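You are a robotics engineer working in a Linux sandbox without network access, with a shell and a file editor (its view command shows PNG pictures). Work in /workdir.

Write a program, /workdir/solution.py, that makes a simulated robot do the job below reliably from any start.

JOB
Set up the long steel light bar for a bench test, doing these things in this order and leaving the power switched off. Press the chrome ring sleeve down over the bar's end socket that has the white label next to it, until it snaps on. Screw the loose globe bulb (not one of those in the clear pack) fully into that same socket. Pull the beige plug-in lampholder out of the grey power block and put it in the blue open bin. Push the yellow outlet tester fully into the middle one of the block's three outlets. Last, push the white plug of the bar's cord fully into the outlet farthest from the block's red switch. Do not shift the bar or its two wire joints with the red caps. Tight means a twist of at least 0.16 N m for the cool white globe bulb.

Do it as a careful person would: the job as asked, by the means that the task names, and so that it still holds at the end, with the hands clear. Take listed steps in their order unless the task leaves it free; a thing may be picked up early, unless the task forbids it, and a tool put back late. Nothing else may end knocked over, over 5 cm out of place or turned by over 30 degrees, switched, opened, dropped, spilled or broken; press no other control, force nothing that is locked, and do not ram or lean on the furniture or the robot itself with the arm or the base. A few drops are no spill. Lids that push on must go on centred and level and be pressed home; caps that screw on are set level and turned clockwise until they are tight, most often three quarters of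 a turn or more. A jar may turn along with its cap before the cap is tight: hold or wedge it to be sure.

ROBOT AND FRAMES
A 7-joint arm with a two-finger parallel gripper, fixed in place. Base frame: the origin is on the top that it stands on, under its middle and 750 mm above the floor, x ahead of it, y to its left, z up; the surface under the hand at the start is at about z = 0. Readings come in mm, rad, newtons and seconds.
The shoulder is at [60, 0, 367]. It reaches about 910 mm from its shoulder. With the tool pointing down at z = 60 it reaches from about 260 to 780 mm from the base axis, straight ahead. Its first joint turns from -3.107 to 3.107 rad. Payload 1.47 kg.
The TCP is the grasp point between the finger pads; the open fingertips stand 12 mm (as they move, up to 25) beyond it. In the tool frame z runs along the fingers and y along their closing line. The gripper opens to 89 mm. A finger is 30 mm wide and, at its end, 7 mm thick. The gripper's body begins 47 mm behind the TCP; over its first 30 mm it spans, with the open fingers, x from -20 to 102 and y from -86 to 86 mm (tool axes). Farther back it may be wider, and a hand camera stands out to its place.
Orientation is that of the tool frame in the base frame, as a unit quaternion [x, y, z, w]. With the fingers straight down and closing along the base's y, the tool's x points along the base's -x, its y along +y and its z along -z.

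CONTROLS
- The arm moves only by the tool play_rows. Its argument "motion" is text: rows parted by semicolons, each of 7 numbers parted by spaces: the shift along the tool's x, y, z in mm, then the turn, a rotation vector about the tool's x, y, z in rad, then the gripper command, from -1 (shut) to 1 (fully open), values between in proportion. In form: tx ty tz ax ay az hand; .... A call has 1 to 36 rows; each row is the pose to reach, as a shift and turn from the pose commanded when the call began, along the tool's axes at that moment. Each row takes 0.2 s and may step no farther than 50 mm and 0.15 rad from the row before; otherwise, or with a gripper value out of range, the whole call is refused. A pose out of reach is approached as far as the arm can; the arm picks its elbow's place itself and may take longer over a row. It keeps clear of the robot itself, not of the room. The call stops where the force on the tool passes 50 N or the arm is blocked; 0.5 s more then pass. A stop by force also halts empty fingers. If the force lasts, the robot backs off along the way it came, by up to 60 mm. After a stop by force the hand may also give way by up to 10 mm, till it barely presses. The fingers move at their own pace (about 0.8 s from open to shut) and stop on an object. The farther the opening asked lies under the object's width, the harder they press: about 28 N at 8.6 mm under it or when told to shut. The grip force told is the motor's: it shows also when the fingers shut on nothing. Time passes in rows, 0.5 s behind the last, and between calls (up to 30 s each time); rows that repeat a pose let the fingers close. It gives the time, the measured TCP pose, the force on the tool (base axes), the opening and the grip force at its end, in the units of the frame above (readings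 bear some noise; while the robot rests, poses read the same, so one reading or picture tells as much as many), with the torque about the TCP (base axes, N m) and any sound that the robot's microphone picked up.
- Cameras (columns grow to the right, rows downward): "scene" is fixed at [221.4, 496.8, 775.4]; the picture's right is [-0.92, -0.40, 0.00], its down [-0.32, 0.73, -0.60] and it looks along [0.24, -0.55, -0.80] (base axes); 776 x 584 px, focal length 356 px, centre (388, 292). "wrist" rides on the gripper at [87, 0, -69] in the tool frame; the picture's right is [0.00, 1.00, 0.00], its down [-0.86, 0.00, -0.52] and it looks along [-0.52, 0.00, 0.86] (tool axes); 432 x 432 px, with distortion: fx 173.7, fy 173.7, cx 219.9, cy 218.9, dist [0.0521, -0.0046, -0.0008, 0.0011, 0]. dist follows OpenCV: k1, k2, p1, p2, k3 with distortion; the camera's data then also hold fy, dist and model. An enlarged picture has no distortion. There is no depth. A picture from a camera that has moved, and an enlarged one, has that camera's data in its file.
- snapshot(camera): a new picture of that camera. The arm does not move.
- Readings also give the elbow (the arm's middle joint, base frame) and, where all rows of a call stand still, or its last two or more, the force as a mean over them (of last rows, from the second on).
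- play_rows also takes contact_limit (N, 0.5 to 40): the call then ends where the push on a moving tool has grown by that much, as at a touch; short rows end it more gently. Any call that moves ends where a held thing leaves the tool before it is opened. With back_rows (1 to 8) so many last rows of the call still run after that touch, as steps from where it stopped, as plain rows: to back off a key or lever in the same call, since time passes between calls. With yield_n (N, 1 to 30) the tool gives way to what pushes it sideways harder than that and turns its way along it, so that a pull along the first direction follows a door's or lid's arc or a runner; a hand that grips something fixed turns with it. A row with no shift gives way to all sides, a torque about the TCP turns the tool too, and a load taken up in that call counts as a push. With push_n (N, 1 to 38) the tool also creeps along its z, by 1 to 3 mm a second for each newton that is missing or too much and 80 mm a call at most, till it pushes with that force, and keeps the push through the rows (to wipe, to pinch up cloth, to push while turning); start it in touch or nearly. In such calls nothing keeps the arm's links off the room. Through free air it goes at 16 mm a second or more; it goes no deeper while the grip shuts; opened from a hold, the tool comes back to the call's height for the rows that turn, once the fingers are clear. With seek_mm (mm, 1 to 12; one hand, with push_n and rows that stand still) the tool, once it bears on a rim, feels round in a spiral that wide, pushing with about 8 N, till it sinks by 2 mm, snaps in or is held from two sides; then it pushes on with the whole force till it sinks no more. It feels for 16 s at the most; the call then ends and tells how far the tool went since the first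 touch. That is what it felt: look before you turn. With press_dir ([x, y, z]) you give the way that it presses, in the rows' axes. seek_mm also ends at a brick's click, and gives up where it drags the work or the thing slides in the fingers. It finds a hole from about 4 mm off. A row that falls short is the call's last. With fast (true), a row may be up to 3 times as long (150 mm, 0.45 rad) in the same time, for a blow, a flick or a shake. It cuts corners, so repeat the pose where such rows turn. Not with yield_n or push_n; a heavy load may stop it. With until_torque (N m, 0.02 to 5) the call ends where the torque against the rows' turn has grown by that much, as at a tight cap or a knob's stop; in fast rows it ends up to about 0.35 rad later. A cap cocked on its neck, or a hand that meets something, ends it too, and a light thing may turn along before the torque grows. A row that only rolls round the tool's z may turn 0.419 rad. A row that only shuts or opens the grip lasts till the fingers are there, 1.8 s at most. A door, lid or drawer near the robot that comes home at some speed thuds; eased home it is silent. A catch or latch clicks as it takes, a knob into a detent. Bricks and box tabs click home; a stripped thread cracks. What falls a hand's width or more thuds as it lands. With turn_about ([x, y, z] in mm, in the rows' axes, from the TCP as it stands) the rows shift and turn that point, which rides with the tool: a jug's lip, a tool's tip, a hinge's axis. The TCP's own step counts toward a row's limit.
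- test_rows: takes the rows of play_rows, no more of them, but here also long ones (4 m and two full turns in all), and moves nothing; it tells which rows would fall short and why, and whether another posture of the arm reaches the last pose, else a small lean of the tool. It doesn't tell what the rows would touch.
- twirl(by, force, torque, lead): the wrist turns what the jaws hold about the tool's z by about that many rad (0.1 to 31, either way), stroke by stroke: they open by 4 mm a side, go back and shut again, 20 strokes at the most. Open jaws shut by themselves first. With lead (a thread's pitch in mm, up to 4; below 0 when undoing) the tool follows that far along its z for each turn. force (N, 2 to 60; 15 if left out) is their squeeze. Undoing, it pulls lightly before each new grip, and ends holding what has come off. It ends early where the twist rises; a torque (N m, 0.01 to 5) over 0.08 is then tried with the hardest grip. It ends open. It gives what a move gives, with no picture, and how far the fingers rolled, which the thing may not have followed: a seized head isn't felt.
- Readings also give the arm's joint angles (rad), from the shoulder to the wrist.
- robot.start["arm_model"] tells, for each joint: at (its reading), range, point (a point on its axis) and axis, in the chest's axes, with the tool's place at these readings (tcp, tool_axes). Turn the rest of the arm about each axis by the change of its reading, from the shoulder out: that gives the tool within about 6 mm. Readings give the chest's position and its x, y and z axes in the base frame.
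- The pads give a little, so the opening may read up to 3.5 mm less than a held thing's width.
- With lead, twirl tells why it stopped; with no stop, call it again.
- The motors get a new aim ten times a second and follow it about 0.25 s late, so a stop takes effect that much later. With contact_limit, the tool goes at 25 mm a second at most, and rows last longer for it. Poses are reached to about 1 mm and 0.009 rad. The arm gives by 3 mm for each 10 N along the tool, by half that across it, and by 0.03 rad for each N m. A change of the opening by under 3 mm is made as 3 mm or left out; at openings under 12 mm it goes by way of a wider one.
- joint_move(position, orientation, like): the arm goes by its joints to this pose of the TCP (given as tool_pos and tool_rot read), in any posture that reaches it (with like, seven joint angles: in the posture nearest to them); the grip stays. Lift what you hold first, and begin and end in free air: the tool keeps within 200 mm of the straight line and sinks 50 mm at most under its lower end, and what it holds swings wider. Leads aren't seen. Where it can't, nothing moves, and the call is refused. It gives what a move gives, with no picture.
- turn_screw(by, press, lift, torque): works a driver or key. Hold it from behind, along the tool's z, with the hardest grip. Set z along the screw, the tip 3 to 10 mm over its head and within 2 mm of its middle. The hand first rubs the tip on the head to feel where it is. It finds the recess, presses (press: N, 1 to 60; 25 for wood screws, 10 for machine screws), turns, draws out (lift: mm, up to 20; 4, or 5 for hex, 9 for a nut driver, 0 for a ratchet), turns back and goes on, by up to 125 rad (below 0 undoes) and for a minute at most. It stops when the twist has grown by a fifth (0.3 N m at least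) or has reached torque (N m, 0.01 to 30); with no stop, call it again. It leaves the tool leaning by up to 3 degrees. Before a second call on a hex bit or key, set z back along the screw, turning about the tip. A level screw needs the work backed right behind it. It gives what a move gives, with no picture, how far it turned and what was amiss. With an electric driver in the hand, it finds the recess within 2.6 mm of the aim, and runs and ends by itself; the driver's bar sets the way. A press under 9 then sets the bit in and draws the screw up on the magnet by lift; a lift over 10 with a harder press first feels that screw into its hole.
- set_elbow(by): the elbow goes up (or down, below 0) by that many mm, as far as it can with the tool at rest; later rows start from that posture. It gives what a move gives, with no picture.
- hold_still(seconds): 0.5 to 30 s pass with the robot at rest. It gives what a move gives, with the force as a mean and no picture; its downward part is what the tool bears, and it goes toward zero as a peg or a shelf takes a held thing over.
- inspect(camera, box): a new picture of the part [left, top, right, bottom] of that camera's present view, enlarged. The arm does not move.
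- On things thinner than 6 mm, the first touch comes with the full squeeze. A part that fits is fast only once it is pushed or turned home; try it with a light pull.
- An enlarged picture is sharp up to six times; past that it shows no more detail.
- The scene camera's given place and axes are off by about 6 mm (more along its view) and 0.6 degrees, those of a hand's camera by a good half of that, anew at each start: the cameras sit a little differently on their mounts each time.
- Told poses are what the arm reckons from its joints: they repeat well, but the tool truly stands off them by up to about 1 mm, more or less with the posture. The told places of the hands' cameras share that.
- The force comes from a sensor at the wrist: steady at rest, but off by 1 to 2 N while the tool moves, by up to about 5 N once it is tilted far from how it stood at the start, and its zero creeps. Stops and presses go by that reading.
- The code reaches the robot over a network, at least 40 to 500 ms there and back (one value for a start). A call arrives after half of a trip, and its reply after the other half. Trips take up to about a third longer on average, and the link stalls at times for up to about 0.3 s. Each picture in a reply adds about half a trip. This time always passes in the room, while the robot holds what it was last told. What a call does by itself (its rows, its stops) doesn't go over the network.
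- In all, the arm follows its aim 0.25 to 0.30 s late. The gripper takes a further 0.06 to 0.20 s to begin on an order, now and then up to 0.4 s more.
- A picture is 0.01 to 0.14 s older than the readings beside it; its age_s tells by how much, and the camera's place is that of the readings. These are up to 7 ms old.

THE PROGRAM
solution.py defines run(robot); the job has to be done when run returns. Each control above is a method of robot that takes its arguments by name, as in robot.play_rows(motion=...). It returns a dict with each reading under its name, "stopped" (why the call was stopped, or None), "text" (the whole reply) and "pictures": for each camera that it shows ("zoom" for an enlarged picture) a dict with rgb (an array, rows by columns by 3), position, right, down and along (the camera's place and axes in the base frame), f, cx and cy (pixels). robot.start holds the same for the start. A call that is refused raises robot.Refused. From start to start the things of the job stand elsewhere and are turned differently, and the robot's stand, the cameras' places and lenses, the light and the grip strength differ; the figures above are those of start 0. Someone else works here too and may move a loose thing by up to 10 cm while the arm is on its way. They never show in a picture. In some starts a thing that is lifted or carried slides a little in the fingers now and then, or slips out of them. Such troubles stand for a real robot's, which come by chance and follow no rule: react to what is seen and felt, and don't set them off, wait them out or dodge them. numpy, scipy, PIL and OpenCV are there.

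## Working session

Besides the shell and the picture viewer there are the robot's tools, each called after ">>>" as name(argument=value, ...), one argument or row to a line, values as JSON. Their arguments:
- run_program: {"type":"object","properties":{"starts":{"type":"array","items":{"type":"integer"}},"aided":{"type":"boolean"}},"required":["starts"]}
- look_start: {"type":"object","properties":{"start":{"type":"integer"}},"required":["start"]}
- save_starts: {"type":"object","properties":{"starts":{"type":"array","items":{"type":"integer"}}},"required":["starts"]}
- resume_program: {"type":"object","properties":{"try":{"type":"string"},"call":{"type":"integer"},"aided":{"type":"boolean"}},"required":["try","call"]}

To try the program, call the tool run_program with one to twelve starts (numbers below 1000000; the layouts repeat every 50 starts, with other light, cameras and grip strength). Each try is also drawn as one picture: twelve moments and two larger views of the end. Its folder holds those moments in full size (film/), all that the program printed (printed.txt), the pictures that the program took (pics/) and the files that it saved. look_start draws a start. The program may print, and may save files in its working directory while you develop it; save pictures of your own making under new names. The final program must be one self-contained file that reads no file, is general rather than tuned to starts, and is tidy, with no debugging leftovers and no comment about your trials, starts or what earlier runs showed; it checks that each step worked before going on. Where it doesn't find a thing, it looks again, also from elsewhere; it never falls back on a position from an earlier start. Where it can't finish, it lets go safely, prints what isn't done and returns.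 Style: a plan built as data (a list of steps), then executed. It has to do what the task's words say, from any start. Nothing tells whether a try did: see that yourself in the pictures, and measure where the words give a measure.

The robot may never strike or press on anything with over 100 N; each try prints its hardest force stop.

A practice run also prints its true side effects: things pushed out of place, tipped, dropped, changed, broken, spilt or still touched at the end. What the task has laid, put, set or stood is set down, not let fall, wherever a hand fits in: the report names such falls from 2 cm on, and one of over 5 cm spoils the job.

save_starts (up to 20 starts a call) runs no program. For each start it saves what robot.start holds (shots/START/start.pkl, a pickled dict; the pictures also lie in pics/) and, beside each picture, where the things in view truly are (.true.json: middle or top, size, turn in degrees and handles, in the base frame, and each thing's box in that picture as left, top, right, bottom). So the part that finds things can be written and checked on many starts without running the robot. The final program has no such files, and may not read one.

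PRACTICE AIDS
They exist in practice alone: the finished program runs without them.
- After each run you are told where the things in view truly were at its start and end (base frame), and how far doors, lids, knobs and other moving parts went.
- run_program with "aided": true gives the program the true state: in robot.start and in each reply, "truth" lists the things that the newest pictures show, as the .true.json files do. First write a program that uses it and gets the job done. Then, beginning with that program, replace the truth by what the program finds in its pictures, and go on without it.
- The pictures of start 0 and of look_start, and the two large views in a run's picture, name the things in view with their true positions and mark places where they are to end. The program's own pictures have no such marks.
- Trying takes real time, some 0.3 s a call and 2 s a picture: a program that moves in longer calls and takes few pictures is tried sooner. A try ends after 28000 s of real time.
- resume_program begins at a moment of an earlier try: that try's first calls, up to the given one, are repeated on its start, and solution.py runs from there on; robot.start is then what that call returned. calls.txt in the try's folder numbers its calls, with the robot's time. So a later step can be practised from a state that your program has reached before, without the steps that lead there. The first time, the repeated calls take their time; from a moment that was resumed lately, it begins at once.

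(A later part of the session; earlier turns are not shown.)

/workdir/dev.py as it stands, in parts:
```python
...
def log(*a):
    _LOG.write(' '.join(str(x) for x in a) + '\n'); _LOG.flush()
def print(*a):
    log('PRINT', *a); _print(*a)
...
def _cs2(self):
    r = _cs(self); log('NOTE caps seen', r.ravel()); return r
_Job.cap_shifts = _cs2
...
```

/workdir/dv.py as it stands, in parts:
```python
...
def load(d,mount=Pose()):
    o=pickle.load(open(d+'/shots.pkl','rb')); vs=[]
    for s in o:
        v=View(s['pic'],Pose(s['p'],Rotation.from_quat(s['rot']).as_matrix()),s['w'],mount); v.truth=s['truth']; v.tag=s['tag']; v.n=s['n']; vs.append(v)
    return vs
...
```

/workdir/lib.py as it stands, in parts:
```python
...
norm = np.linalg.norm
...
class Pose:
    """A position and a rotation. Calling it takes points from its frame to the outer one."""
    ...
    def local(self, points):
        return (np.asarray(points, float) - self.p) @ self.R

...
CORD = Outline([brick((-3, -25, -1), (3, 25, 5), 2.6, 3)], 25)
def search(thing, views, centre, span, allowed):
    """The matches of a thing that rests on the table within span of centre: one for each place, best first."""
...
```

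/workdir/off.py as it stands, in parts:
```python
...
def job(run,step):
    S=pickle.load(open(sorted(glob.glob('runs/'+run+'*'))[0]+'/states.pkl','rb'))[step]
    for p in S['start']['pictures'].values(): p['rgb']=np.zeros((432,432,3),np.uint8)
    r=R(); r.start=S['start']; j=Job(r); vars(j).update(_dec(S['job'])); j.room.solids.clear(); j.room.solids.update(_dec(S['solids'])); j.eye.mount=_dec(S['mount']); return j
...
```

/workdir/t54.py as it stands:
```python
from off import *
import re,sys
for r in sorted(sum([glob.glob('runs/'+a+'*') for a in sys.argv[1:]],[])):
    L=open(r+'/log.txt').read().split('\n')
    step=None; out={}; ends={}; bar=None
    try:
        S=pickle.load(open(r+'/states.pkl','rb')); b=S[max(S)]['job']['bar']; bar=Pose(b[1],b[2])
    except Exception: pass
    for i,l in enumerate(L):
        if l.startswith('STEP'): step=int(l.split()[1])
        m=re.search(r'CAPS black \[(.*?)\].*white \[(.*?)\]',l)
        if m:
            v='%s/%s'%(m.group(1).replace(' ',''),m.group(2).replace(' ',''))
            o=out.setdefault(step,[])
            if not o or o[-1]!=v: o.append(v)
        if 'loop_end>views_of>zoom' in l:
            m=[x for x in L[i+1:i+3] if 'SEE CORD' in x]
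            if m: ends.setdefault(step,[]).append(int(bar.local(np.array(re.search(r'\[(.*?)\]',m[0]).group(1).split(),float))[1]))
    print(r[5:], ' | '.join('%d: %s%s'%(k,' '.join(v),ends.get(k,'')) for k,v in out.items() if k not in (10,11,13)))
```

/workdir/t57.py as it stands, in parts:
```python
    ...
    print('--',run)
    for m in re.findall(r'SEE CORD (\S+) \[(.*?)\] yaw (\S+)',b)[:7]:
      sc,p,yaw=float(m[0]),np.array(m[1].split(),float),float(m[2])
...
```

>>> run_program(
  starts=[357,381,407,352,367],
  aided=true,
)

```text
start 357: the program ran to its end; ended at 1117 s after 639 calls; force stops 1, the hardest at 50 N; side effects: none; picture: runs/097_start357/film.png
truly, at the start (base frame, mm): fourth lampholder middle [279.0, 153.0, 17.0], turned to 0.0 degrees (shut -2.0, open 2.0); plug-in lampholder middle [240.0, -345.0, 53.0], turned -90.0 degrees; outlet tester middle [328.0, -141.0, 14.0], turned -107.0 degrees; middle bench outlet middle [240.0, -295.0, 31.0], turned -90.0 degrees; extension cord plug middle [71.0, 270.0, 8.0], turned -91.0 degrees; left bench outlet middle [240.0, -245.0, 31.0], turned -90.0 degrees; packed mirror middle [623.0, 307.0, 280.0], turned -90.0 degrees; cool white globe bulb middle [440.0, 0.0, 50.0], turned -90.0 degrees; chrome socket sleeve middle [448.0, 227.0, 11.0], turned -90.0 degrees; mounting crossbar middle [375.0, 159.0, 1.0], turned -111.0 degrees; desk lamp shade middle [382.0, 506.0, 403.0], turned to -0.0 degrees (shut 0.0, open 30.0); black lead middle [251.0, 312.0, 34.0]; third lampholder middle [264.0, 297.0, 17.0], turned to 0.0 degrees (shut -2.0, open 2.0); white lead middle [244.0, 316.0, 30.0]; split cord end middle [188.0, 238.0, 2.0], turned -90.0 degrees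; extension cord middle [169.0, 202.0, 5.0]
truly, at the end (base frame, mm): fourth lampholder middle [280.0, 154.0, 17.0], turned to -0.2 degrees (shut -2.0, open 2.0); plug-in lampholder middle [464.0, -439.0, 33.0], turned -47.0 degrees; parts bin top [463.0, -437.0, 4.0], turned 163.0 degrees; outlet tester middle [237.0, -295.0, 60.0], turned -90.0 degrees; middle bench outlet middle [240.0, -295.0, 31.0], turned -90.0 degrees; extension cord plug middle [240.0, -245.0, 49.0], turned -91.0 degrees; left bench outlet middle [240.0, -245.0, 31.0], turned -90.0 degrees; cool white globe bulb middle [280.0, 154.0, 66.0], turned -84.0 degrees; chrome socket sleeve middle [280.0, 154.0, 33.0], turned -90.0 degrees; mounting crossbar middle [375.0, 159.0, 1.0], turned -111.0 degrees; battery cap middle [324.0, -227.0, 10.0], turned 99.0 degrees; packed mirror middle [623.0, 307.0, 280.0], turned -90.0 degrees; extension cord middle [175.0, 170.0, 16.0]; insulation offcut middle [580.0, -240.0, 16.0], turned 108.0 degrees; voltage pen middle [335.0, -300.0, 9.0], turned 99.0 degrees; insulation offcut middle [606.0, -238.0, 16.0], turned 108.0 degrees
truly, parts that move: fourth lampholder turns from -2 (shut) to 2 (open) degrees: 0 at the start, -0.2 to 0 on the way, -0.2 at the end; desk lamp shade turns from 0 (shut) to 30 (open) degrees: -0 at the start, -0 to -0 on the way, -0 at the end; third lampholder turns from -2 (shut) to 2 (open) degrees: 0 at the start, 0 to 0 on the way, -0 at the end; test button slides from 0 (shut) to 3 (open) mm: -0 at the start, -0 to -0 on the way, -0 at the end; power block switch turns from -12 (shut) to 12 (open) degrees: -12 at the start, -12 to -12 on the way, -12 at the end; dimmer knob turns from -135 (shut) to 135 (open) degrees: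 135 at the start, 135 to 135 on the way, 135 at the end; reset button slides from 0 (shut) to 3 (open) mm: -0 at the start, -0 to -0 on the way, -0 at the end; voltage pen button slides from 0 (shut) to 2 (open) mm: -0 at the start, -0 to -0 on the way, -0 at the end
The job is done.

start 381: the program ran to its end; ended at 1217 s after 746 calls; force stops 0; side effects: none; picture: runs/097_start381/film.png
truly, at the start (base frame, mm): fourth lampholder middle [279.0, 153.0, 17.0], turned to 0.0 degrees (shut -2.0, open 2.0); plug-in lampholder middle [240.0, -345.0, 53.0], turned -90.0 degrees; parts bin top [464.0, -450.0, 4.0], turned 178.0 degrees; outlet tester middle [328.0, -141.0, 14.0], turned -107.0 degrees; middle bench outlet middle [240.0, -295.0, 31.0], turned -90.0 degrees; extension cord plug middle [71.0, 270.0, 8.0], turned -91.0 degrees; left bench outlet middle [240.0, -245.0, 31.0], turned -90.0 degrees; cool white globe bulb middle [440.0, 0.0, 50.0], turned -90.0 degrees; battery cap middle [324.0, -227.0, 10.0], turned 99.0 degrees; voltage pen middle [335.0, -300.0, 9.0], turned 99.0 degrees; mounting crossbar middle [375.0, 159.0, 1.0], turned -111.0 degrees; parts dish middle [590.0, -255.0, 21.0], turned -90.0 degrees
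truly, at the end (base frame, mm): parts bin top [464.0, -450.0, 4.0], turned 178.0 degrees; outlet tester middle [237.0, -295.0, 59.0], turned -90.0 degrees; middle bench outlet middle [240.0, -295.0, 31.0], turned -90.0 degrees; extension cord plug middle [239.0, -245.0, 49.0], turned -90.0 degrees; left bench outlet middle [240.0, -245.0, 31.0], turned -90.0 degrees; cool white globe bulb middle [280.0, 154.0, 66.0], turned -85.0 degrees; chrome socket sleeve middle [280.0, 154.0, 33.0], turned -84.0 degrees; mounting crossbar middle [375.0, 159.0, 1.0], turned -111.0 degrees; battery cap middle [324.0, -227.0, 10.0], turned 99.0 degrees; packed mirror middle [623.0, 307.0, 280.0], turned -90.0 degrees; extension cord middle [176.0, 166.0, 16.0]; voltage pen middle [335.0, -300.0, 9.0], turned 99.0 degrees; insulation offcut middle [606.0, -238.0, 16.0], turned 108.0 degrees; insulation offcut middle [572.0, -270.0, 16.0], turned 108.0 degrees; parts dish middle [590.0, -255.0, 21.0], turned -90.0 degrees; third lampholder middle [265.0, 299.0, 17.0], turned to 0.0 degrees (shut -2.0, open 2.0)
truly, parts that move: fourth lampholder turns from -2 (shut) to 2 (open) degrees: 0 at the start, -0.2 to 0 on the way, -0.2 at the end; test button slides from 0 (shut) to 3 (open) mm: -0 at the start, -0 to -0 on the way, -0 at the end; desk lamp shade turns from 0 (shut) to 30 (open) degrees: -0 at the start, -0 to -0 on the way, -0 at the end; third lampholder turns from -2 (shut) to 2 (open) degrees: 0 at the start, 0 to 0 on the way, 0 at the end; second lampholder turns from -2 (shut) to 2 (open) degrees: 0 at the start, 0 to 0 on the way, -0 at the end; power block switch turns from -12 (shut) to 12 (open) degrees: -12 at the start, -12 to -12 on the way, -12 at the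 end; dimmer knob turns from -135 (shut) to 135 (open) degrees: 135 at the start, 135 to 135 on the way, 135 at the end; reset button slides from 0 (shut) to 3 (open) mm: -0 at the start, -0 to -0 on the way, -0 at the end
Looking again: the fingers did not shut on the tester.
While trying to push the tester into the middle outlet: the tester slipped out of the fingers.
The job is done.

start 407: the program ran to its end; ended at 1444 s after 719 calls; force stops 0; side effects: none; picture: runs/097_start407/film.png
truly, at the start (base frame, mm): fourth lampholder middle [279.0, 153.0, 17.0], turned to 0.0 degrees (shut -2.0, open 2.0); plug-in lampholder middle [240.0, -345.0, 53.0], turned -90.0 degrees; outlet tester middle [328.0, -141.0, 14.0], turned -107.0 degrees; middle bench outlet middle [240.0, -295.0, 31.0], turned -90.0 degrees; extension cord plug middle [71.0, 270.0, 8.0], turned -91.0 degrees; left bench outlet middle [240.0, -245.0, 31.0], turned -90.0 degrees; packed mirror middle [623.0, 307.0, 280.0], turned -90.0 degrees; chrome socket sleeve middle [447.0, 227.0, 11.0], turned -90.0 degrees; mounting crossbar middle [375.0, 159.0, 1.0], turned -111.0 degrees; cool white globe bulb middle [440.0, 0.0, 50.0], turned -90.0 degrees; desk lamp shade middle [382.0, 506.0, 403.0], turned to -0.0 degrees (shut 0.0, open 30.0); black lead middle [251.0, 312.0, 34.0]; third lampholder middle [264.0, 297.0, 17.0], turned to 0.0 degrees (shut -2.0, open 2.0); white lead middle [244.0, 316.0, 30.0]; vanity light bar middle [257.0, 370.0, 10.0], turned -84.0 degrees; live cord tail middle [197.0, 301.0, 3.0]
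truly, at the end (base frame, mm): plug-in lampholder middle [465.0, -438.0, 33.0], turned -43.0 degrees; parts bin top [463.0, -437.0, 4.0], turned 163.0 degrees; outlet tester middle [236.0, -295.0, 59.0], turned -90.0 degrees; middle bench outlet middle [240.0, -295.0, 31.0], turned -90.0 degrees; extension cord plug middle [240.0, -245.0, 49.0], turned -92.0 degrees; left bench outlet middle [240.0, -245.0, 31.0], turned -90.0 degrees; cool white globe bulb middle [281.0, 156.0, 66.0], turned -79.0 degrees; chrome socket sleeve middle [281.0, 156.0, 33.0], turned -90.0 degrees; mounting crossbar middle [375.0, 159.0, 1.0], turned -111.0 degrees; battery cap middle [325.0, -227.0, 10.0], turned 99.0 degrees; packed mirror middle [623.0, 307.0, 280.0], turned -90.0 degrees; extension cord middle [183.0, 154.0, 14.0]; voltage pen middle [335.0, -300.0, 9.0], turned 99.0 degrees; insulation offcut middle [606.0, -238.0, 16.0], turned 108.0 degrees; insulation offcut middle [572.0, -270.0, 16.0], turned 108.0 degrees; parts dish middle [590.0, -255.0, 21.0], turned -90.0 degrees
truly, parts that move: fourth lampholder turns from -2 (shut) to 2 (open) degrees: 0 at the start, -0.2 to 0 on the way, -0.2 at the end; desk lamp shade turns from 0 (shut) to 30 (open) degrees: -0 at the start, -0 to -0 on the way, -0 at the end; third lampholder turns from -2 (shut) to 2 (open) degrees: 0 at the start, 0 to 0 on the way, 0 at the end; test button slides from 0 (shut) to 3 (open) mm: -0 at the start, -0 to -0 on the way, -0 at the end; power block switch turns from -12 (shut) to 12 (open) degrees: -12 at the start, -12 to -12 on the way, -12 at the end; dimmer knob turns from -135 (shut) to 135 (open) degrees: 135 at the start, 135 to 135 on the way, 135 at the end; reset button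 slides from 0 (shut) to 3 (open) mm: -0 at the start, -0 to -0 on the way, -0 at the end; voltage pen button slides from 0 (shut) to 2 (open) mm: -0 at the start, -0 to -0 on the way, -0 at the end
While trying to push the tester into the middle outlet: the tester slipped out of the fingers.
The job is done.

start 352: the program ran to its end; ended at 902 s after 574 calls; force stops 0; side effects: none; picture: runs/097_start352/film.png
truly, at the start (base frame, mm): fourth lampholder middle [279.0, 603.0, 17.0], turned to 0.0 degrees (shut -2.0, open 2.0); plug-in lampholder middle [240.0, 105.0, 53.0], turned -90.0 degrees; parts bin top [423.0, 158.0, 4.0], turned 178.0 degrees; outlet tester middle [329.0, 309.0, 14.0], turned -107.0 degrees; middle bench outlet middle [240.0, 155.0, 31.0], turned -90.0 degrees; extension cord plug middle [71.0, 720.0, 8.0], turned -91.0 degrees; left bench outlet middle [240.0, 205.0, 31.0], turned -90.0 degrees; battery cap middle [325.0, 223.0, 10.0], turned 99.0 degrees; voltage pen middle [335.0, 150.0, 9.0], turned 99.0 degrees; test button middle [250.0, 66.0, 42.0], slid to -0.0 (shut 0.0, open 3.0); reset button middle [230.0, 66.0, 42.0], slid to -0.0 (shut 0.0, open 3.0); parts bin middle [423.0, 158.0, 38.0], turned 178.0 degrees; power block switch middle [240.0, 8.0, 44.0], turned to -12.0 degrees (shut -12.0, open 12.0); cool white globe bulb middle [440.0, 450.0, 50.0], turned -90.0 degrees; dimmer knob middle [240.0, -63.0, 47.0], turned to 135.0 degrees (shut -135.0, open 135.0); cross screwdriver middle [345.0, -75.0, 15.0], turned -84.0 degrees
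truly, at the end (base frame, mm): plug-in lampholder middle [420.0, 214.0, 22.0], turned 79.0 degrees; parts bin top [423.0, 158.0, 4.0], turned 178.0 degrees; outlet tester middle [236.0, 155.0, 59.0], turned -90.0 degrees; middle bench outlet middle [240.0, 155.0, 31.0], turned -90.0 degrees; extension cord plug middle [239.0, 205.0, 49.0], turned -90.0 degrees; left bench outlet middle [240.0, 205.0, 31.0], turned -90.0 degrees; power block switch middle [240.0, 8.0, 44.0], turned to -12.0 degrees (shut -12.0, open 12.0); cross screwdriver middle [345.0, -75.0, 15.0], turned -84.0 degrees; dimmer knob middle [240.0, -63.0, 47.0], turned to 135.0 degrees (shut -135.0, open 135.0); test button middle [250.0, 66.0, 42.0], slid to -0.0 (shut 0.0, open 3.0); reset button middle [230.0, 66.0, 42.0], slid to -0.0 (shut 0.0, open 3.0); parts bin middle [423.0, 158.0, 38.0], turned 178.0 degrees; voltage pen middle [335.0, 150.0, 9.0], turned 99.0 degrees; cardboard bulb tray middle [605.0, -65.0, 14.0], turned -90.0 degrees; insulating tape middle [250.0, -172.0, 10.0], turned -90.0 degrees; battery cap middle [325.0, 223.0, 10.0], turned 99.0 degrees
truly, parts that move: fourth lampholder turns from -2 (shut) to 2 (open) degrees: 0 at the start, 0 to 0.4 on the way, 0.2 at the end; test button slides from 0 (shut) to 3 (open) mm: -0 at the start, -0 to -0 on the way, -0 at the end; reset button slides from 0 (shut) to 3 (open) mm: -0 at the start, -0 to -0 on the way, -0 at the end; power block switch turns from -12 (shut) to 12 (open) degrees: -12 at the start, -12 to -12 on the way, -12 at the end; dimmer knob turns from -135 (shut) to 135 (open) degrees: 135 at the start, 135 to 135 on the way, 135 at the end; voltage pen button slides from 0 (shut) to 2 (open) mm: -0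 at the start, -0 to -0 on the way, -0 at the end; third lampholder turns from -2 (shut) to 2 (open) degrees: 0 at the start, 0 to 0 on the way, 0 at the end
While trying to leave the red caps where they were: a red cap is seen 32 mm from its place.
While trying to leave the red caps where they were: a red cap is seen 32 mm from its place.
Not done: leave the red caps where they were

start 367: the program ran to its end; ended at 915 s after 565 calls; force stops 1, the hardest at 67 N; side effects: none; picture: runs/097_start367/film.png
truly, at the start (base frame, mm): fourth lampholder middle [279.0, 603.0, 17.0], turned to 0.0 degrees (shut -2.0, open 2.0); plug-in lampholder middle [240.0, 105.0, 53.0], turned -90.0 degrees; parts bin top [480.0, -33.0, 4.0], turned -180.0 degrees; outlet tester middle [328.0, 309.0, 14.0], turned -107.0 degrees; middle bench outlet middle [240.0, 155.0, 31.0], turned -90.0 degrees; extension cord plug middle [71.0, 720.0, 8.0], turned -91.0 degrees; left bench outlet middle [240.0, 205.0, 31.0], turned -90.0 degrees; extension cord middle [169.0, 652.0, 5.0]
truly, at the end (base frame, mm): plug-in lampholder middle [466.0, -30.0, 22.0], turned -107.0 degrees; parts bin top [480.0, -33.0, 4.0], turned -180.0 degrees; outlet tester middle [236.0, 155.0, 59.0], turned -90.0 degrees; middle bench outlet middle [240.0, 155.0, 31.0], turned -90.0 degrees; extension cord plug middle [239.0, 205.0, 49.0], turned -90.0 degrees; left bench outlet middle [240.0, 205.0, 31.0], turned -90.0 degrees; parts bin middle [480.0, -33.0, 38.0], turned -180.0 degrees; power block switch middle [240.0, 8.0, 44.0], turned to -12.0 degrees (shut -12.0, open 12.0); cross screwdriver middle [345.0, -75.0, 15.0], turned -84.0 degrees; test button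 middle [250.0, 66.0, 42.0], slid to -0.0 (shut 0.0, open 3.0); dimmer knob middle [240.0, -63.0, 47.0], turned to 135.0 degrees (shut -135.0, open 135.0); reset button middle [230.0, 66.0, 42.0], slid to -0.0 (shut 0.0, open 3.0); voltage pen middle [335.0, 150.0, 9.0], turned 99.0 degrees; cardboard bulb tray middle [605.0, -65.0, 14.0], turned -90.0 degrees; glass cleaner trigger middle [564.0, -324.0, 275.0], turned to -0.0 degrees (shut 0.0, open 20.0); insulating tape middle [250.0, -172.0, 10.0], turned -90.0 degrees
truly, parts that move: fourth lampholder turns from -2 (shut) to 2 (open) degrees: 0 at the start, -0.2 to 0 on the way, -0.2 at the end; third lampholder turns from -2 (shut) to 2 (open) degrees: 0 at the start, 0 to 0 on the way, -0 at the end; reset button slides from 0 (shut) to 3 (open) mm: -0 at the start, -0 to -0 on the way, -0 at the end; power block switch turns from -12 (shut) to 12 (open) degrees: -12 at the start, -12 to -12 on the way, -12 at the end; dimmer knob turns from -135 (shut) to 135 (open) degrees: 135 at the start, 135 to 135 on the way, 135 at the end; test button slides from 0 (shut) to 3 (open) mm: -0 at the start, -0 to -0 on the way, -0 at the end; glass cleaner trigger turns from 0 (shut) to 20 (open) degrees: -0 at the start, -0 to -0 on the way, -0 at the end; voltage pen button slides from 0 (shut) to 2 (open) mm: -0 at the start, -0 to -0 on the way, -0 at the end
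While trying to push the tester into the middle outlet: the tester did not snap in.
The job is done.
```

```bash
cd /workdir && python t54.py 097 | cut -c1-250; sed -n '/STEP 14/,/STEP 15/p' runs/097_start352/log.txt | sed -E 's/ q \[[^]]*\]//; s/pay_out>//; s/play_ //; s/ F \[.*\] w/ w/; s/ up \[.*//' | grep -v "look_at\|CAPS" | cut -c1-110; python sp.py 097_start352 'loop_end|cap_corners|strands' 6 320 raw
```

```text
097_start352 9: 1,1/0,0 | 12: 0,3/2,3[227, 317, 368] | 14: 0,3/2,7 1,3/3,11 1,2/3,14 1,3/2,15[242, 295, 336, 327] | 16: 0,0/1,14 -1,0/0,12 -13,-24/-5,-16 | 17: -13,-24/-5,-16
097_start357 9: 1,1/0,0 | 12: 0,1/1,1[234, 327, 360] | 14: 0,1/1,1 0,1/2,3 1,1/4,9 1,0/3,12[257, 304, 365, 375] | 16: 1,-1/3,12 0,-2/1,8 0,-3/1,6 | 17: 0,-3/1,6
097_start367 9: 1,1/0,0 | 12: 2,3/3,3 3,5/3,4 3,5/3,6[232, 324, 356] | 14: 2,2/3,6 2,2/4,8 3,1/4,12 3,1/4,14[233, 309, 363, 355] | 16: 1,-2/2,12 -8,-14/-2,-5 | 17: -8,-14/-2,-5
097_start381 9: 1,1/0,0 | 16: 5,1/4,16 4,1/3,13 4,1/3,9 1,-1/3,8 | 17: 1,-1/3,8
097_start407 9: 1,1/0,0 | 12: 2,3/3,3[236, 306, 346] | 14: 2,3/3,3 2,3/3,5 2,3/5,11 2,2/5,14[259, 305, 358, 421] | 16: 3,2/4,14 2,2/3,12 2,3/4,9 2,2/3,7 | 17: 1,2/3,5
STEP 14 pay out more cord after call 392
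#396 pic 59 loop_end>views_of>zoom
   SEE CORD 0.52 [109.6 832.    0. ] yaw 114
#399 pic 60 strands>zoom
   SEE CORD 0.07 [ -8.6 615.8   0. ] yaw -10
   SEE CORD 0.36 [-37.6 637.9   0. ] yaw -22
   SEE CORD 0.53 [-34.5 663.3   0. ] yaw -28
   SEE CORD 0.58 [-17.9 690.2   0. ] yaw -36
   SEE CORD 0.56 [  1.  717.4   0. ] yaw -35
   SEE CORD 0.60 [ 29.4 745.5   0. ] yaw -37
   SEE CORD 0.59 [ 49.9 772.8   0. ] yaw -38
#400 joint approach>travel t647 [ -5.8 674.1 133.1] w 59.9 
#401 joint approach>travel t648 [-34.7 663.5 105.8] w 59.9 
#402 carry_cord>grip t650 [-34.9 663.4 105.5] w 35.9 
#403 carry_cord>line t651 [-34.7 663.2  39.7] w 35.9 
#404 carry_cord>line t654 [-34.6 663.8  24.7] w 35.9 ["stopped in row 10: the force on the tool changed by as 
#405 carry_cord>nudge t655 [-34.7 663.8  25.6] w 35.9 
#406 carry_cord>grip t657 [-34.7 663.7  25.3] w 4.9 
#407 carry_cord>line t658 [-34.7 663.2  45.1] w 4.9 
#408 carry_cord>line t660 [ -5.2 738.9  60. ] w 4.9 
#409 carry_cord>line t662 [ 38.2 816.3  60.3] w 4.9 
#410 carry_cord>line t663 [ 38.7 815.7  35.8] w 4.9 
#411 carry_cord>grip t665 [ 38.5 815.8  35.8] w 35.6 
#412 carry_cord>line t666 [ 38.1 816.1 134.5] w 35.6 
#415 pic 61 loop_end>views_of>zoom
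   SEE CORD 0.59 [104.1 884.8   0. ] yaw 103
#418 pic 62 strands>zoom
   SEE CORD 0.41 [ 74.2 624.5   0. ] yaw 79
   SEE CORD 0.42 [-28.  638.9   0. ] yaw 72
   SEE CORD 0.57 [-60.  660.7   0. ] yaw 19
   SEE CORD 0.49 [-66.9 685.1   0. ] yaw 13
   SEE CORD 0.51 [-66.3 710.3   0. ] yaw -12
   SEE CORD 0.54 [-56.5 736.4   0. ] yaw -30
   SEE CORD 0.64 [-41.6 763.1   0. ] yaw -27
#419 joint approach>travel t677 [ -1.1 659.1 132.6] w 59.7 
#420 joint approach>travel t678 [-27.8 639.4 104.9] w 59.7 
#421 carry_cord>grip t680 [-28.  639.2 104.5] w 35.6 
#422 carry_cord>line t681 [-27.6 640.   40.1] w 35.6 
#423 carry_cord>line t684 [-27.7 639.4  24.7] w 35.6 ["stopped in row 10: the force on the tool changed by as 
#424 carry_cord>nudge t685 [-27.8 639.4  25.5] w 35.6 
#425 carry_cord>grip t687 [-27.9 639.4  25.3] w 4.9 
#426 carry_cord>line t688 [-28.3 639.2  46. ] w 4.9 
#427 carry_cord>line t691 [ -1.1 727.6  59.9] w 4.9 
#428 carry_cord>line t693 [ 40.9 816.   60.9] w 4.9 
#429 carry_cord>line t695 [ 40.9 816.   36.3] w 4.9 
#430 carry_cord>grip t696 [ 40.8 816.   36.2] w 35.9 
#431 carry_cord>line t698 [ 41.6 815.9 135.4] w 35.9 
#434 pic 63 loop_end>views_of>zoom
   SEE CORD 0.74 [ 99.8 925.4   0. ] yaw 67
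#437 pic 64 strands>zoom
   SEE CORD 0.10 [-17.1 614.9   0. ] yaw 5
   SEE CORD 0.36 [134.7 656.    0. ] yaw -1
   SEE CORD 0.18 [-83.2 658.2   0. ] yaw 9
   SEE CORD 0.47 [ 61.  698.5   0. ] yaw 63
   SEE CORD 0.55 [ 27.5 720.1   0. ] yaw 41
   SEE CORD 0.53 [ 14.4 743.9   0. ] yaw 46
   SEE CORD 0.57 [-20.7 765.3   0. ] yaw 50
#438 joint approach>travel t707 [ 36.4 697.  138.5] w 59.9 
#439 joint approach>travel t708 [ 32.  715.8 108. ] w 59.9 
#440 carry_cord>grip t710 [ 32.  715.9 108. ] w 35.9 
#441 carry_cord>line t712 [ 31.5 715.6  42.5] w 35.9 
#442 carry_cord>line t714 [ 31.9 716.3  27.5] w 35.9 ["stopped in row 11: the force on the tool changed by as 
#443 carry_cord>nudge t715 [ 31.7 715.8  28.9] w 35.9 
#444 carry_cord>grip t717 [ 31.8 716.   28.8] w 4.3 
#445 carry_cord>line t718 [ 31.4 714.9  49.1] w 4.3 
#446 carry_cord>line t720 [ 42.6 765.9  60. ] w 4.3 
#447 carry_cord>line t722 [ 69.6 818.7  61. ] w 4.3 
#448 carry_cord>line t723 [ 69.  818.2  37. ] w 4.3 
#449 carry_cord>grip t724 [ 68.8 818.1  36.8] w 35.6 
#450 carry_cord>line t726 [ 69.4 816.9 136.9] w 35.6 
#453 pic 65 loop_end>views_of>zoom
   SEE CORD 0.75 [100.8 915.9   0. ] yaw 70
STEP 15 push the plug into the outlet farthest from the switch after call 453
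```

View /workdir/v/s.png

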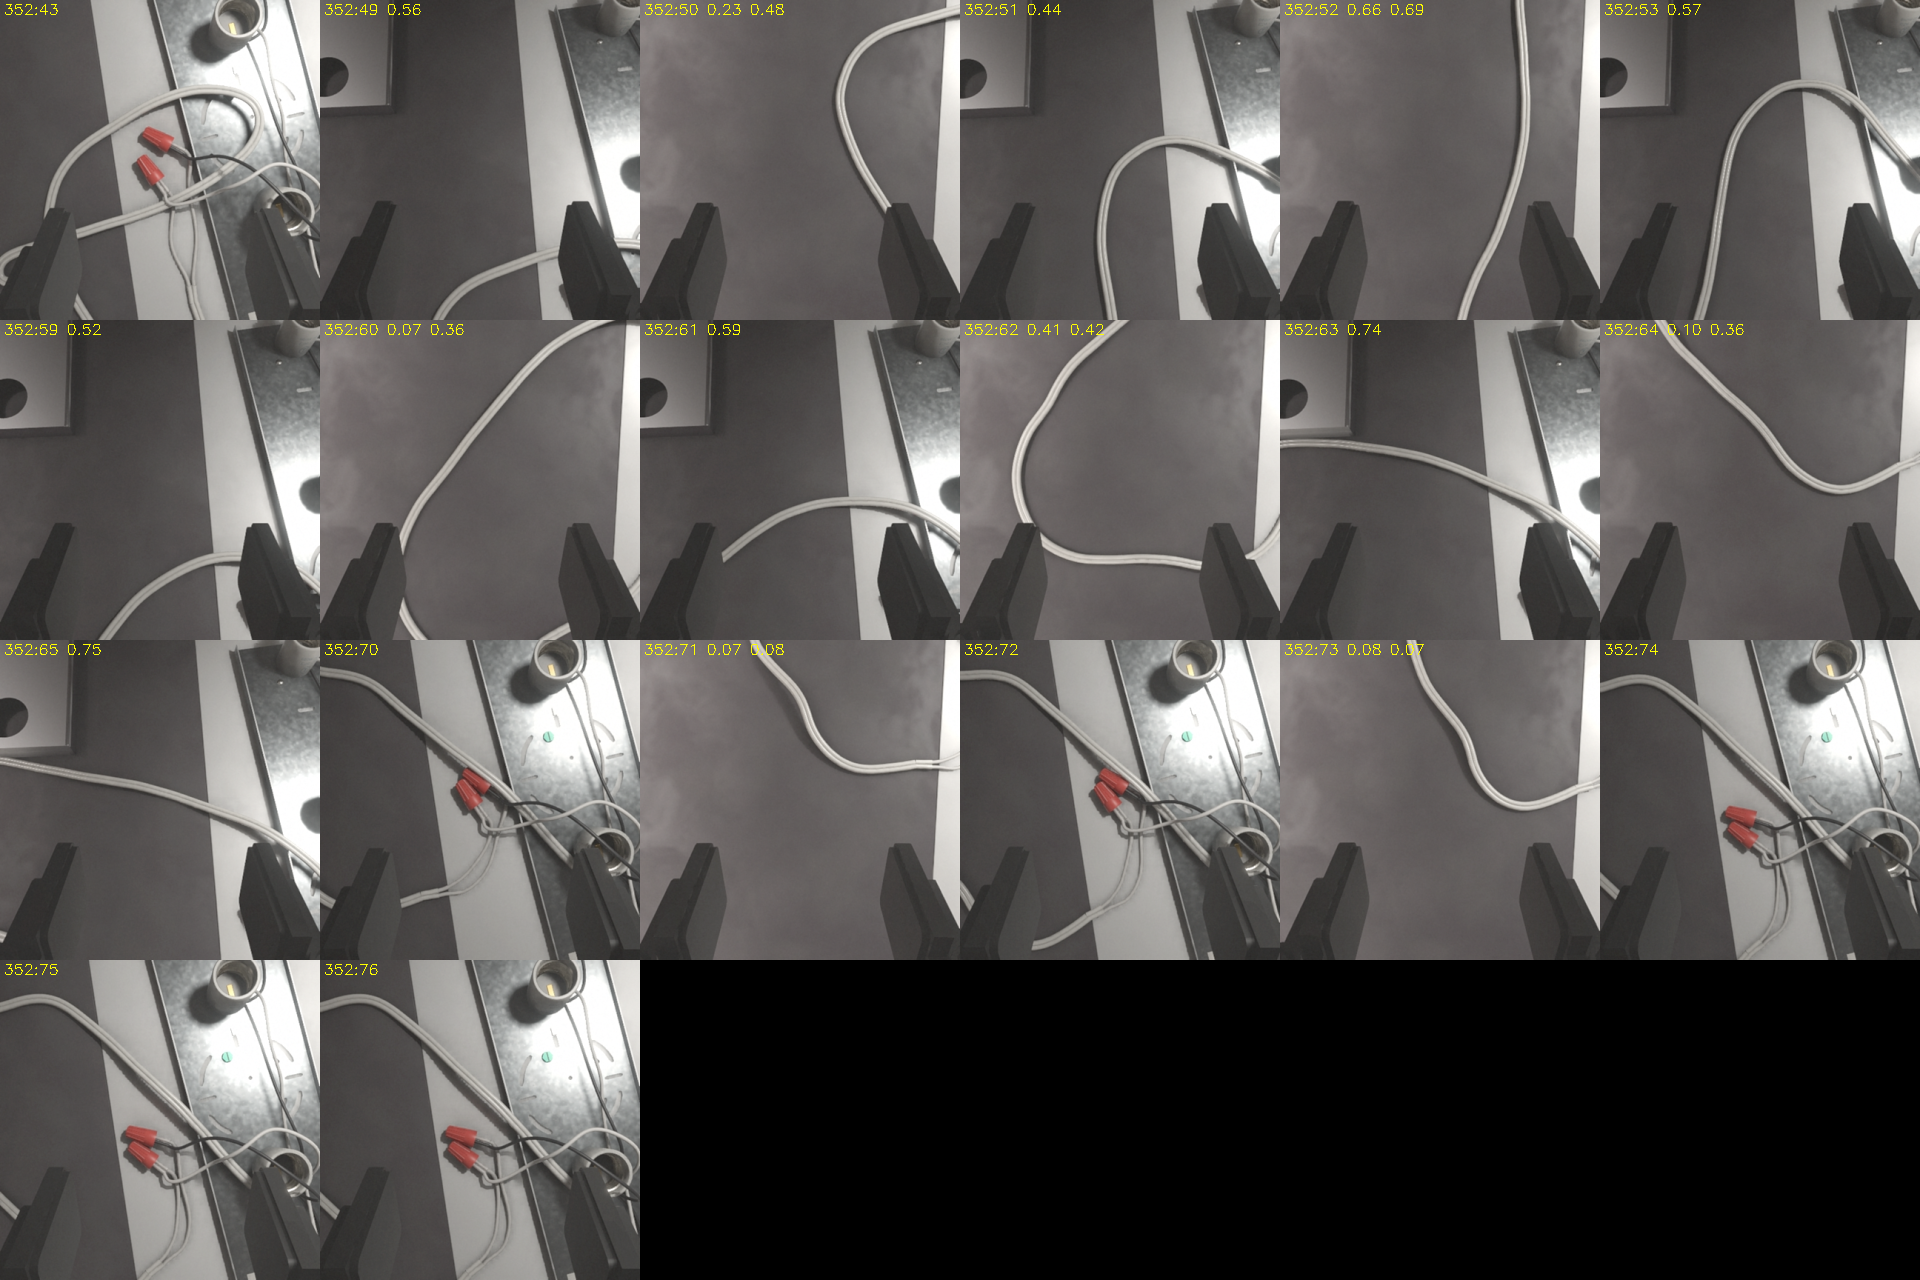

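```bash
cd /workdir && cat > t58.py <<'E'
from off import *
import sys,re
for r in sorted(sum([glob.glob('runs/'+a+'*') for a in sys.argv[1:]],[])):
    S=pickle.load(open(r+'/states.pkl','rb')); b=S[max(S)]['job']['bar']; bar=Pose(b[1],b[2])
    L=open(r+'/log.txt').read().split('STEP 16')[1].split('STEP 17')[0].split('\n'); out=[]; st=[]; pos=[]
    for l in L:
        if 'caps seen' in l: v=np.array(l.split('[')[1][:-1].split(),float); out.append('(n %.0f f %.0f)'%(v[1],v[3])); st=[]
        m=re.search(r'SEE CORD (\S+) \[(.*?)\] yaw (\S+)',l)
        if m and float(m[1])>0.42: p=bar.local(np.array(m[2].split(),float)); st.append((p[0],p[1],float(m[3])-bar.yaw))
        if 'carry_cord>grip' in l:
            pos.append(bar.local(np.array(re.search(r'\[(.*?)\]',l)[1].split(),float))[:2])
            if len(pos)==3:
                s=min(st,key=lambda s:norm(s[:2]-pos[1])); out.append('low y%.0f x%.0f; at %.0f,%.0f slant %.0f by %s'%(st[0][1],st[0][0],*s,(pos[2]-pos[1]).round().astype(int))); pos=[]
    print(r[5:].replace('_start',':'),' '.join(out))
E
python t58.py 095 097
```

```text
095:300 (n 10 f -1) low y115 x-196; at -216,140 slant 34 by [ 26 -30] (n 8 f -3) low y90 x-180; at -219,140 slant 44 by [ 22 -27] (n 5 f -4)
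095:304 (n 7 f -7)
095:307 (n 14 f 1) (n 13 f 0)
095:310 (n 8 f -7)
095:312 (n 10 f -4) low y40 x-320; at -323,65 slant 7 by [0 0] (n 10 f -4) low y140 x-187; at -228,165 slant 31 by [ 22 -26] (n 2 f -8)
095:316 (n 12 f -4) low y90 x-191; at -250,140 slant 57 by [ 25 -32] (n 8 f -4) low y65 x-171; at -269,140 slant 47 by [ 21 -25] (n 4 f -5)
095:319 (n 13 f 1) low y90 x-180; at -230,140 slant 47 by [ 26 -31] (n 11 f 1) low y90 x-187; at -244,140 slant 53 by [ 26 -30] (n 4 f 1)
095:324 (n 12 f -1) low y90 x-169; at -197,115 slant 41 by [ 25 -30] (n 10 f -0) low y90 x-186; at -212,115 slant 51 by [ 25 -32] (n 7 f -1) low y65 x-165; at -243,115 slant 57 by [ 16 -21] (n 3 f -2)
095:326 (n 13 f 1) low y115 x-195; at -215,140 slant 38 by [ 27 -30] (n 12 f 1) low y90 x-174; at -220,140 slant 48 by [ 25 -31] (n 6 f 1) low y65 x-155; at -244,140 slant 50 by [ 15 -19] (n 3 f -0)
095:331 (n 14 f 1) low y65 x-168; at -261,165 slant 48 by [ 26 -31] (n 14 f 1) (n 13 f 1)
097:352 (n 13 f 0) low y140 x-186; at -237,165 slant 38 by [ 23 -27] (n 11 f 0) low y115 x-207; at -207,115 slant 41 by [ 23 -28] (n -16 f -26)
097:357 (n 11 f -0) low y65 x-169; at -268,190 slant 23 by [ 25 -30] (n 8 f -2) low y65 x-167; at -260,190 slant 2 by [ 17 -19] (n 8 f -2) low y65 x-176; at -270,190 slant -5 by [ 14 -17] (n 6 f -3)
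097:367 (n 11 f -2) low y140 x-236; at -236,140 slant 29 by [ 23 -27] (n -6 f -15)
097:381 (n 15 f 1) low y115 x-204; at -271,190 slant 27 by [ 26 -32] (n 12 f 0) low y90 x-295; at -251,165 slant 23 by [ 25 -28] (n 8 f -0) low y90 x-202; at -247,190 slant -6 by [ 21 -26] (n 8 f -3) low y65 x-138; at -241,165 slant -23 by [ 14 -16]
097:407 (n 13 f 1) low y65 x-137; at -285,190 slant 38 by [ 27 -31] (n 12 f 1) low y65 x-138; at -273,165 slant 31 by [ 26 -30] (n 8 f 0) low y65 x-139; at -266,190 slant -18 by [ 21 -23] (n 6 f -1) low y65 x-136; at -265,140 slant 3 by [ 14 -17]
```

```bash
cd /workdir && ls && wc -l src/* && grep -n "def " src/6_job*
```

```text
__pycache__
base.py
bp.py
build.sh
carryhook.py
dev.py
dv.py
e1.py
ed.py
exp.py
exp_collect.py
fake.py
fake2.py
held.py
held2.py
hm.py
hooks_drop.py
kin.py
lay.py
lg.sh
lg2.sh
lib.py
log.txt
mont.py
mounts.pkl
off.py
om.py
pics
plan.py
pt.py
pt2.py
pt3.py
res.py
resc.py
runs
sh.sh
shots
show.py
sm.sh
solution.py
sp.py
src
src_v1
src_v2
src_v3
src_v4
start0
t1.py
t10.py
t11.py
t12.py
t13.py
t14.py
t15.py
t16.py
t2.py
t20.py
t21.py
t22.py
t3.py
t30.py
t31.py
t32.py
t33.py
t34.py
t35.py
t36.py
t37.py
t38.py
t39.py
t4.py
t40.py
t41.py
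t42.py
t43.py
t5.py
t50.py
t51.py
t52.py
t53.py
t54.py
t55.py
t56.py
t57.py
t58.py
t6.py
t7.py
t8.py
t9.py
tab.py
tab2.py
tab3.py
tidyhook.py
tophook.py
tophook2.py
v
vis.py
  126 src/1_geometry.py
  385 src/2_arm.py
  314 src/3_eye.py
  150 src/4_things.py
  358 src/5_bench.py
  686 src/6_job.py
 2019 total
5:def tester_hold(angle, tips, roll=0.0, side=-1, penalty=0.0):
11:def moving_holds(angle, tips, roll=0.0):
17:def tight_holds(pose, axis):
29:def plug_hold(side, pitch, roll):
36:def in_outlet(y, front, facing):
86:    def __init__(self, robot):
94:    def survey(self):
112:    def set_block(self, pose):
118:    def set_bar(self, pose):
124:    def by_bar(self, x, y, height=0.0):
128:    def learn_mount(self):
145:    def find_bar(self):
156:    def find_loose_things(self):
163:    def find_socket(self):
171:    def fetch(self, thing, holds, near, then=lambda grasp: []):
185:    def press_sleeve(self):
211:    def set_bulb(self):
225:    def tighten_bulb(self):
245:    def stroke(self, angle):
265:    def roll(self, angle, stride, lead=0.0, **options):
270:    def screw(self, angle, stride, **options):
279:    def bin_lampholder(self):
294:    def pull_lampholder(self):
307:    def plug_in(self, insert):
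317:    def make_ready(self, insert):
333:    def take_up(self, insert, rest):
346:    def start_in_outlet(self, insert):
369:    def is_caught(self):
377:    def press_home(self, insert):
412:    def cap_corners(self):
422:    def note_caps(self):
425:    def cap_shifts(self):
431:    def check_caps(self):
436:    def lay(self, rest, next_holds=()):
441:        def retaking(pose):
444:        def towing(pose):
463:    def free_plug(self):
481:    def cross_bar(self):
483:        def clearance(tool):
488:        def passing(x, y, heading):
492:        def crossing(grasp):
504:    def leave_plug(self):
508:    def pay_out(self, far):
520:    def strands(self, slant=0):
529:    def loop_end(self):
539:    def cord_ways(self, strand, wanted):
553:    def carry_cord(self, grasp, way):
569:    def draw_cord(self):
576:    def ease_cord(self):
587:    def easing_ways(self, strand, distance):
601:    def stand_clear(self):
605:    def recover(self, afresh):
618:    def give_up(self):
635:def build_plan(job):
659:def carry_out(job, step):
675:def run(robot):
```

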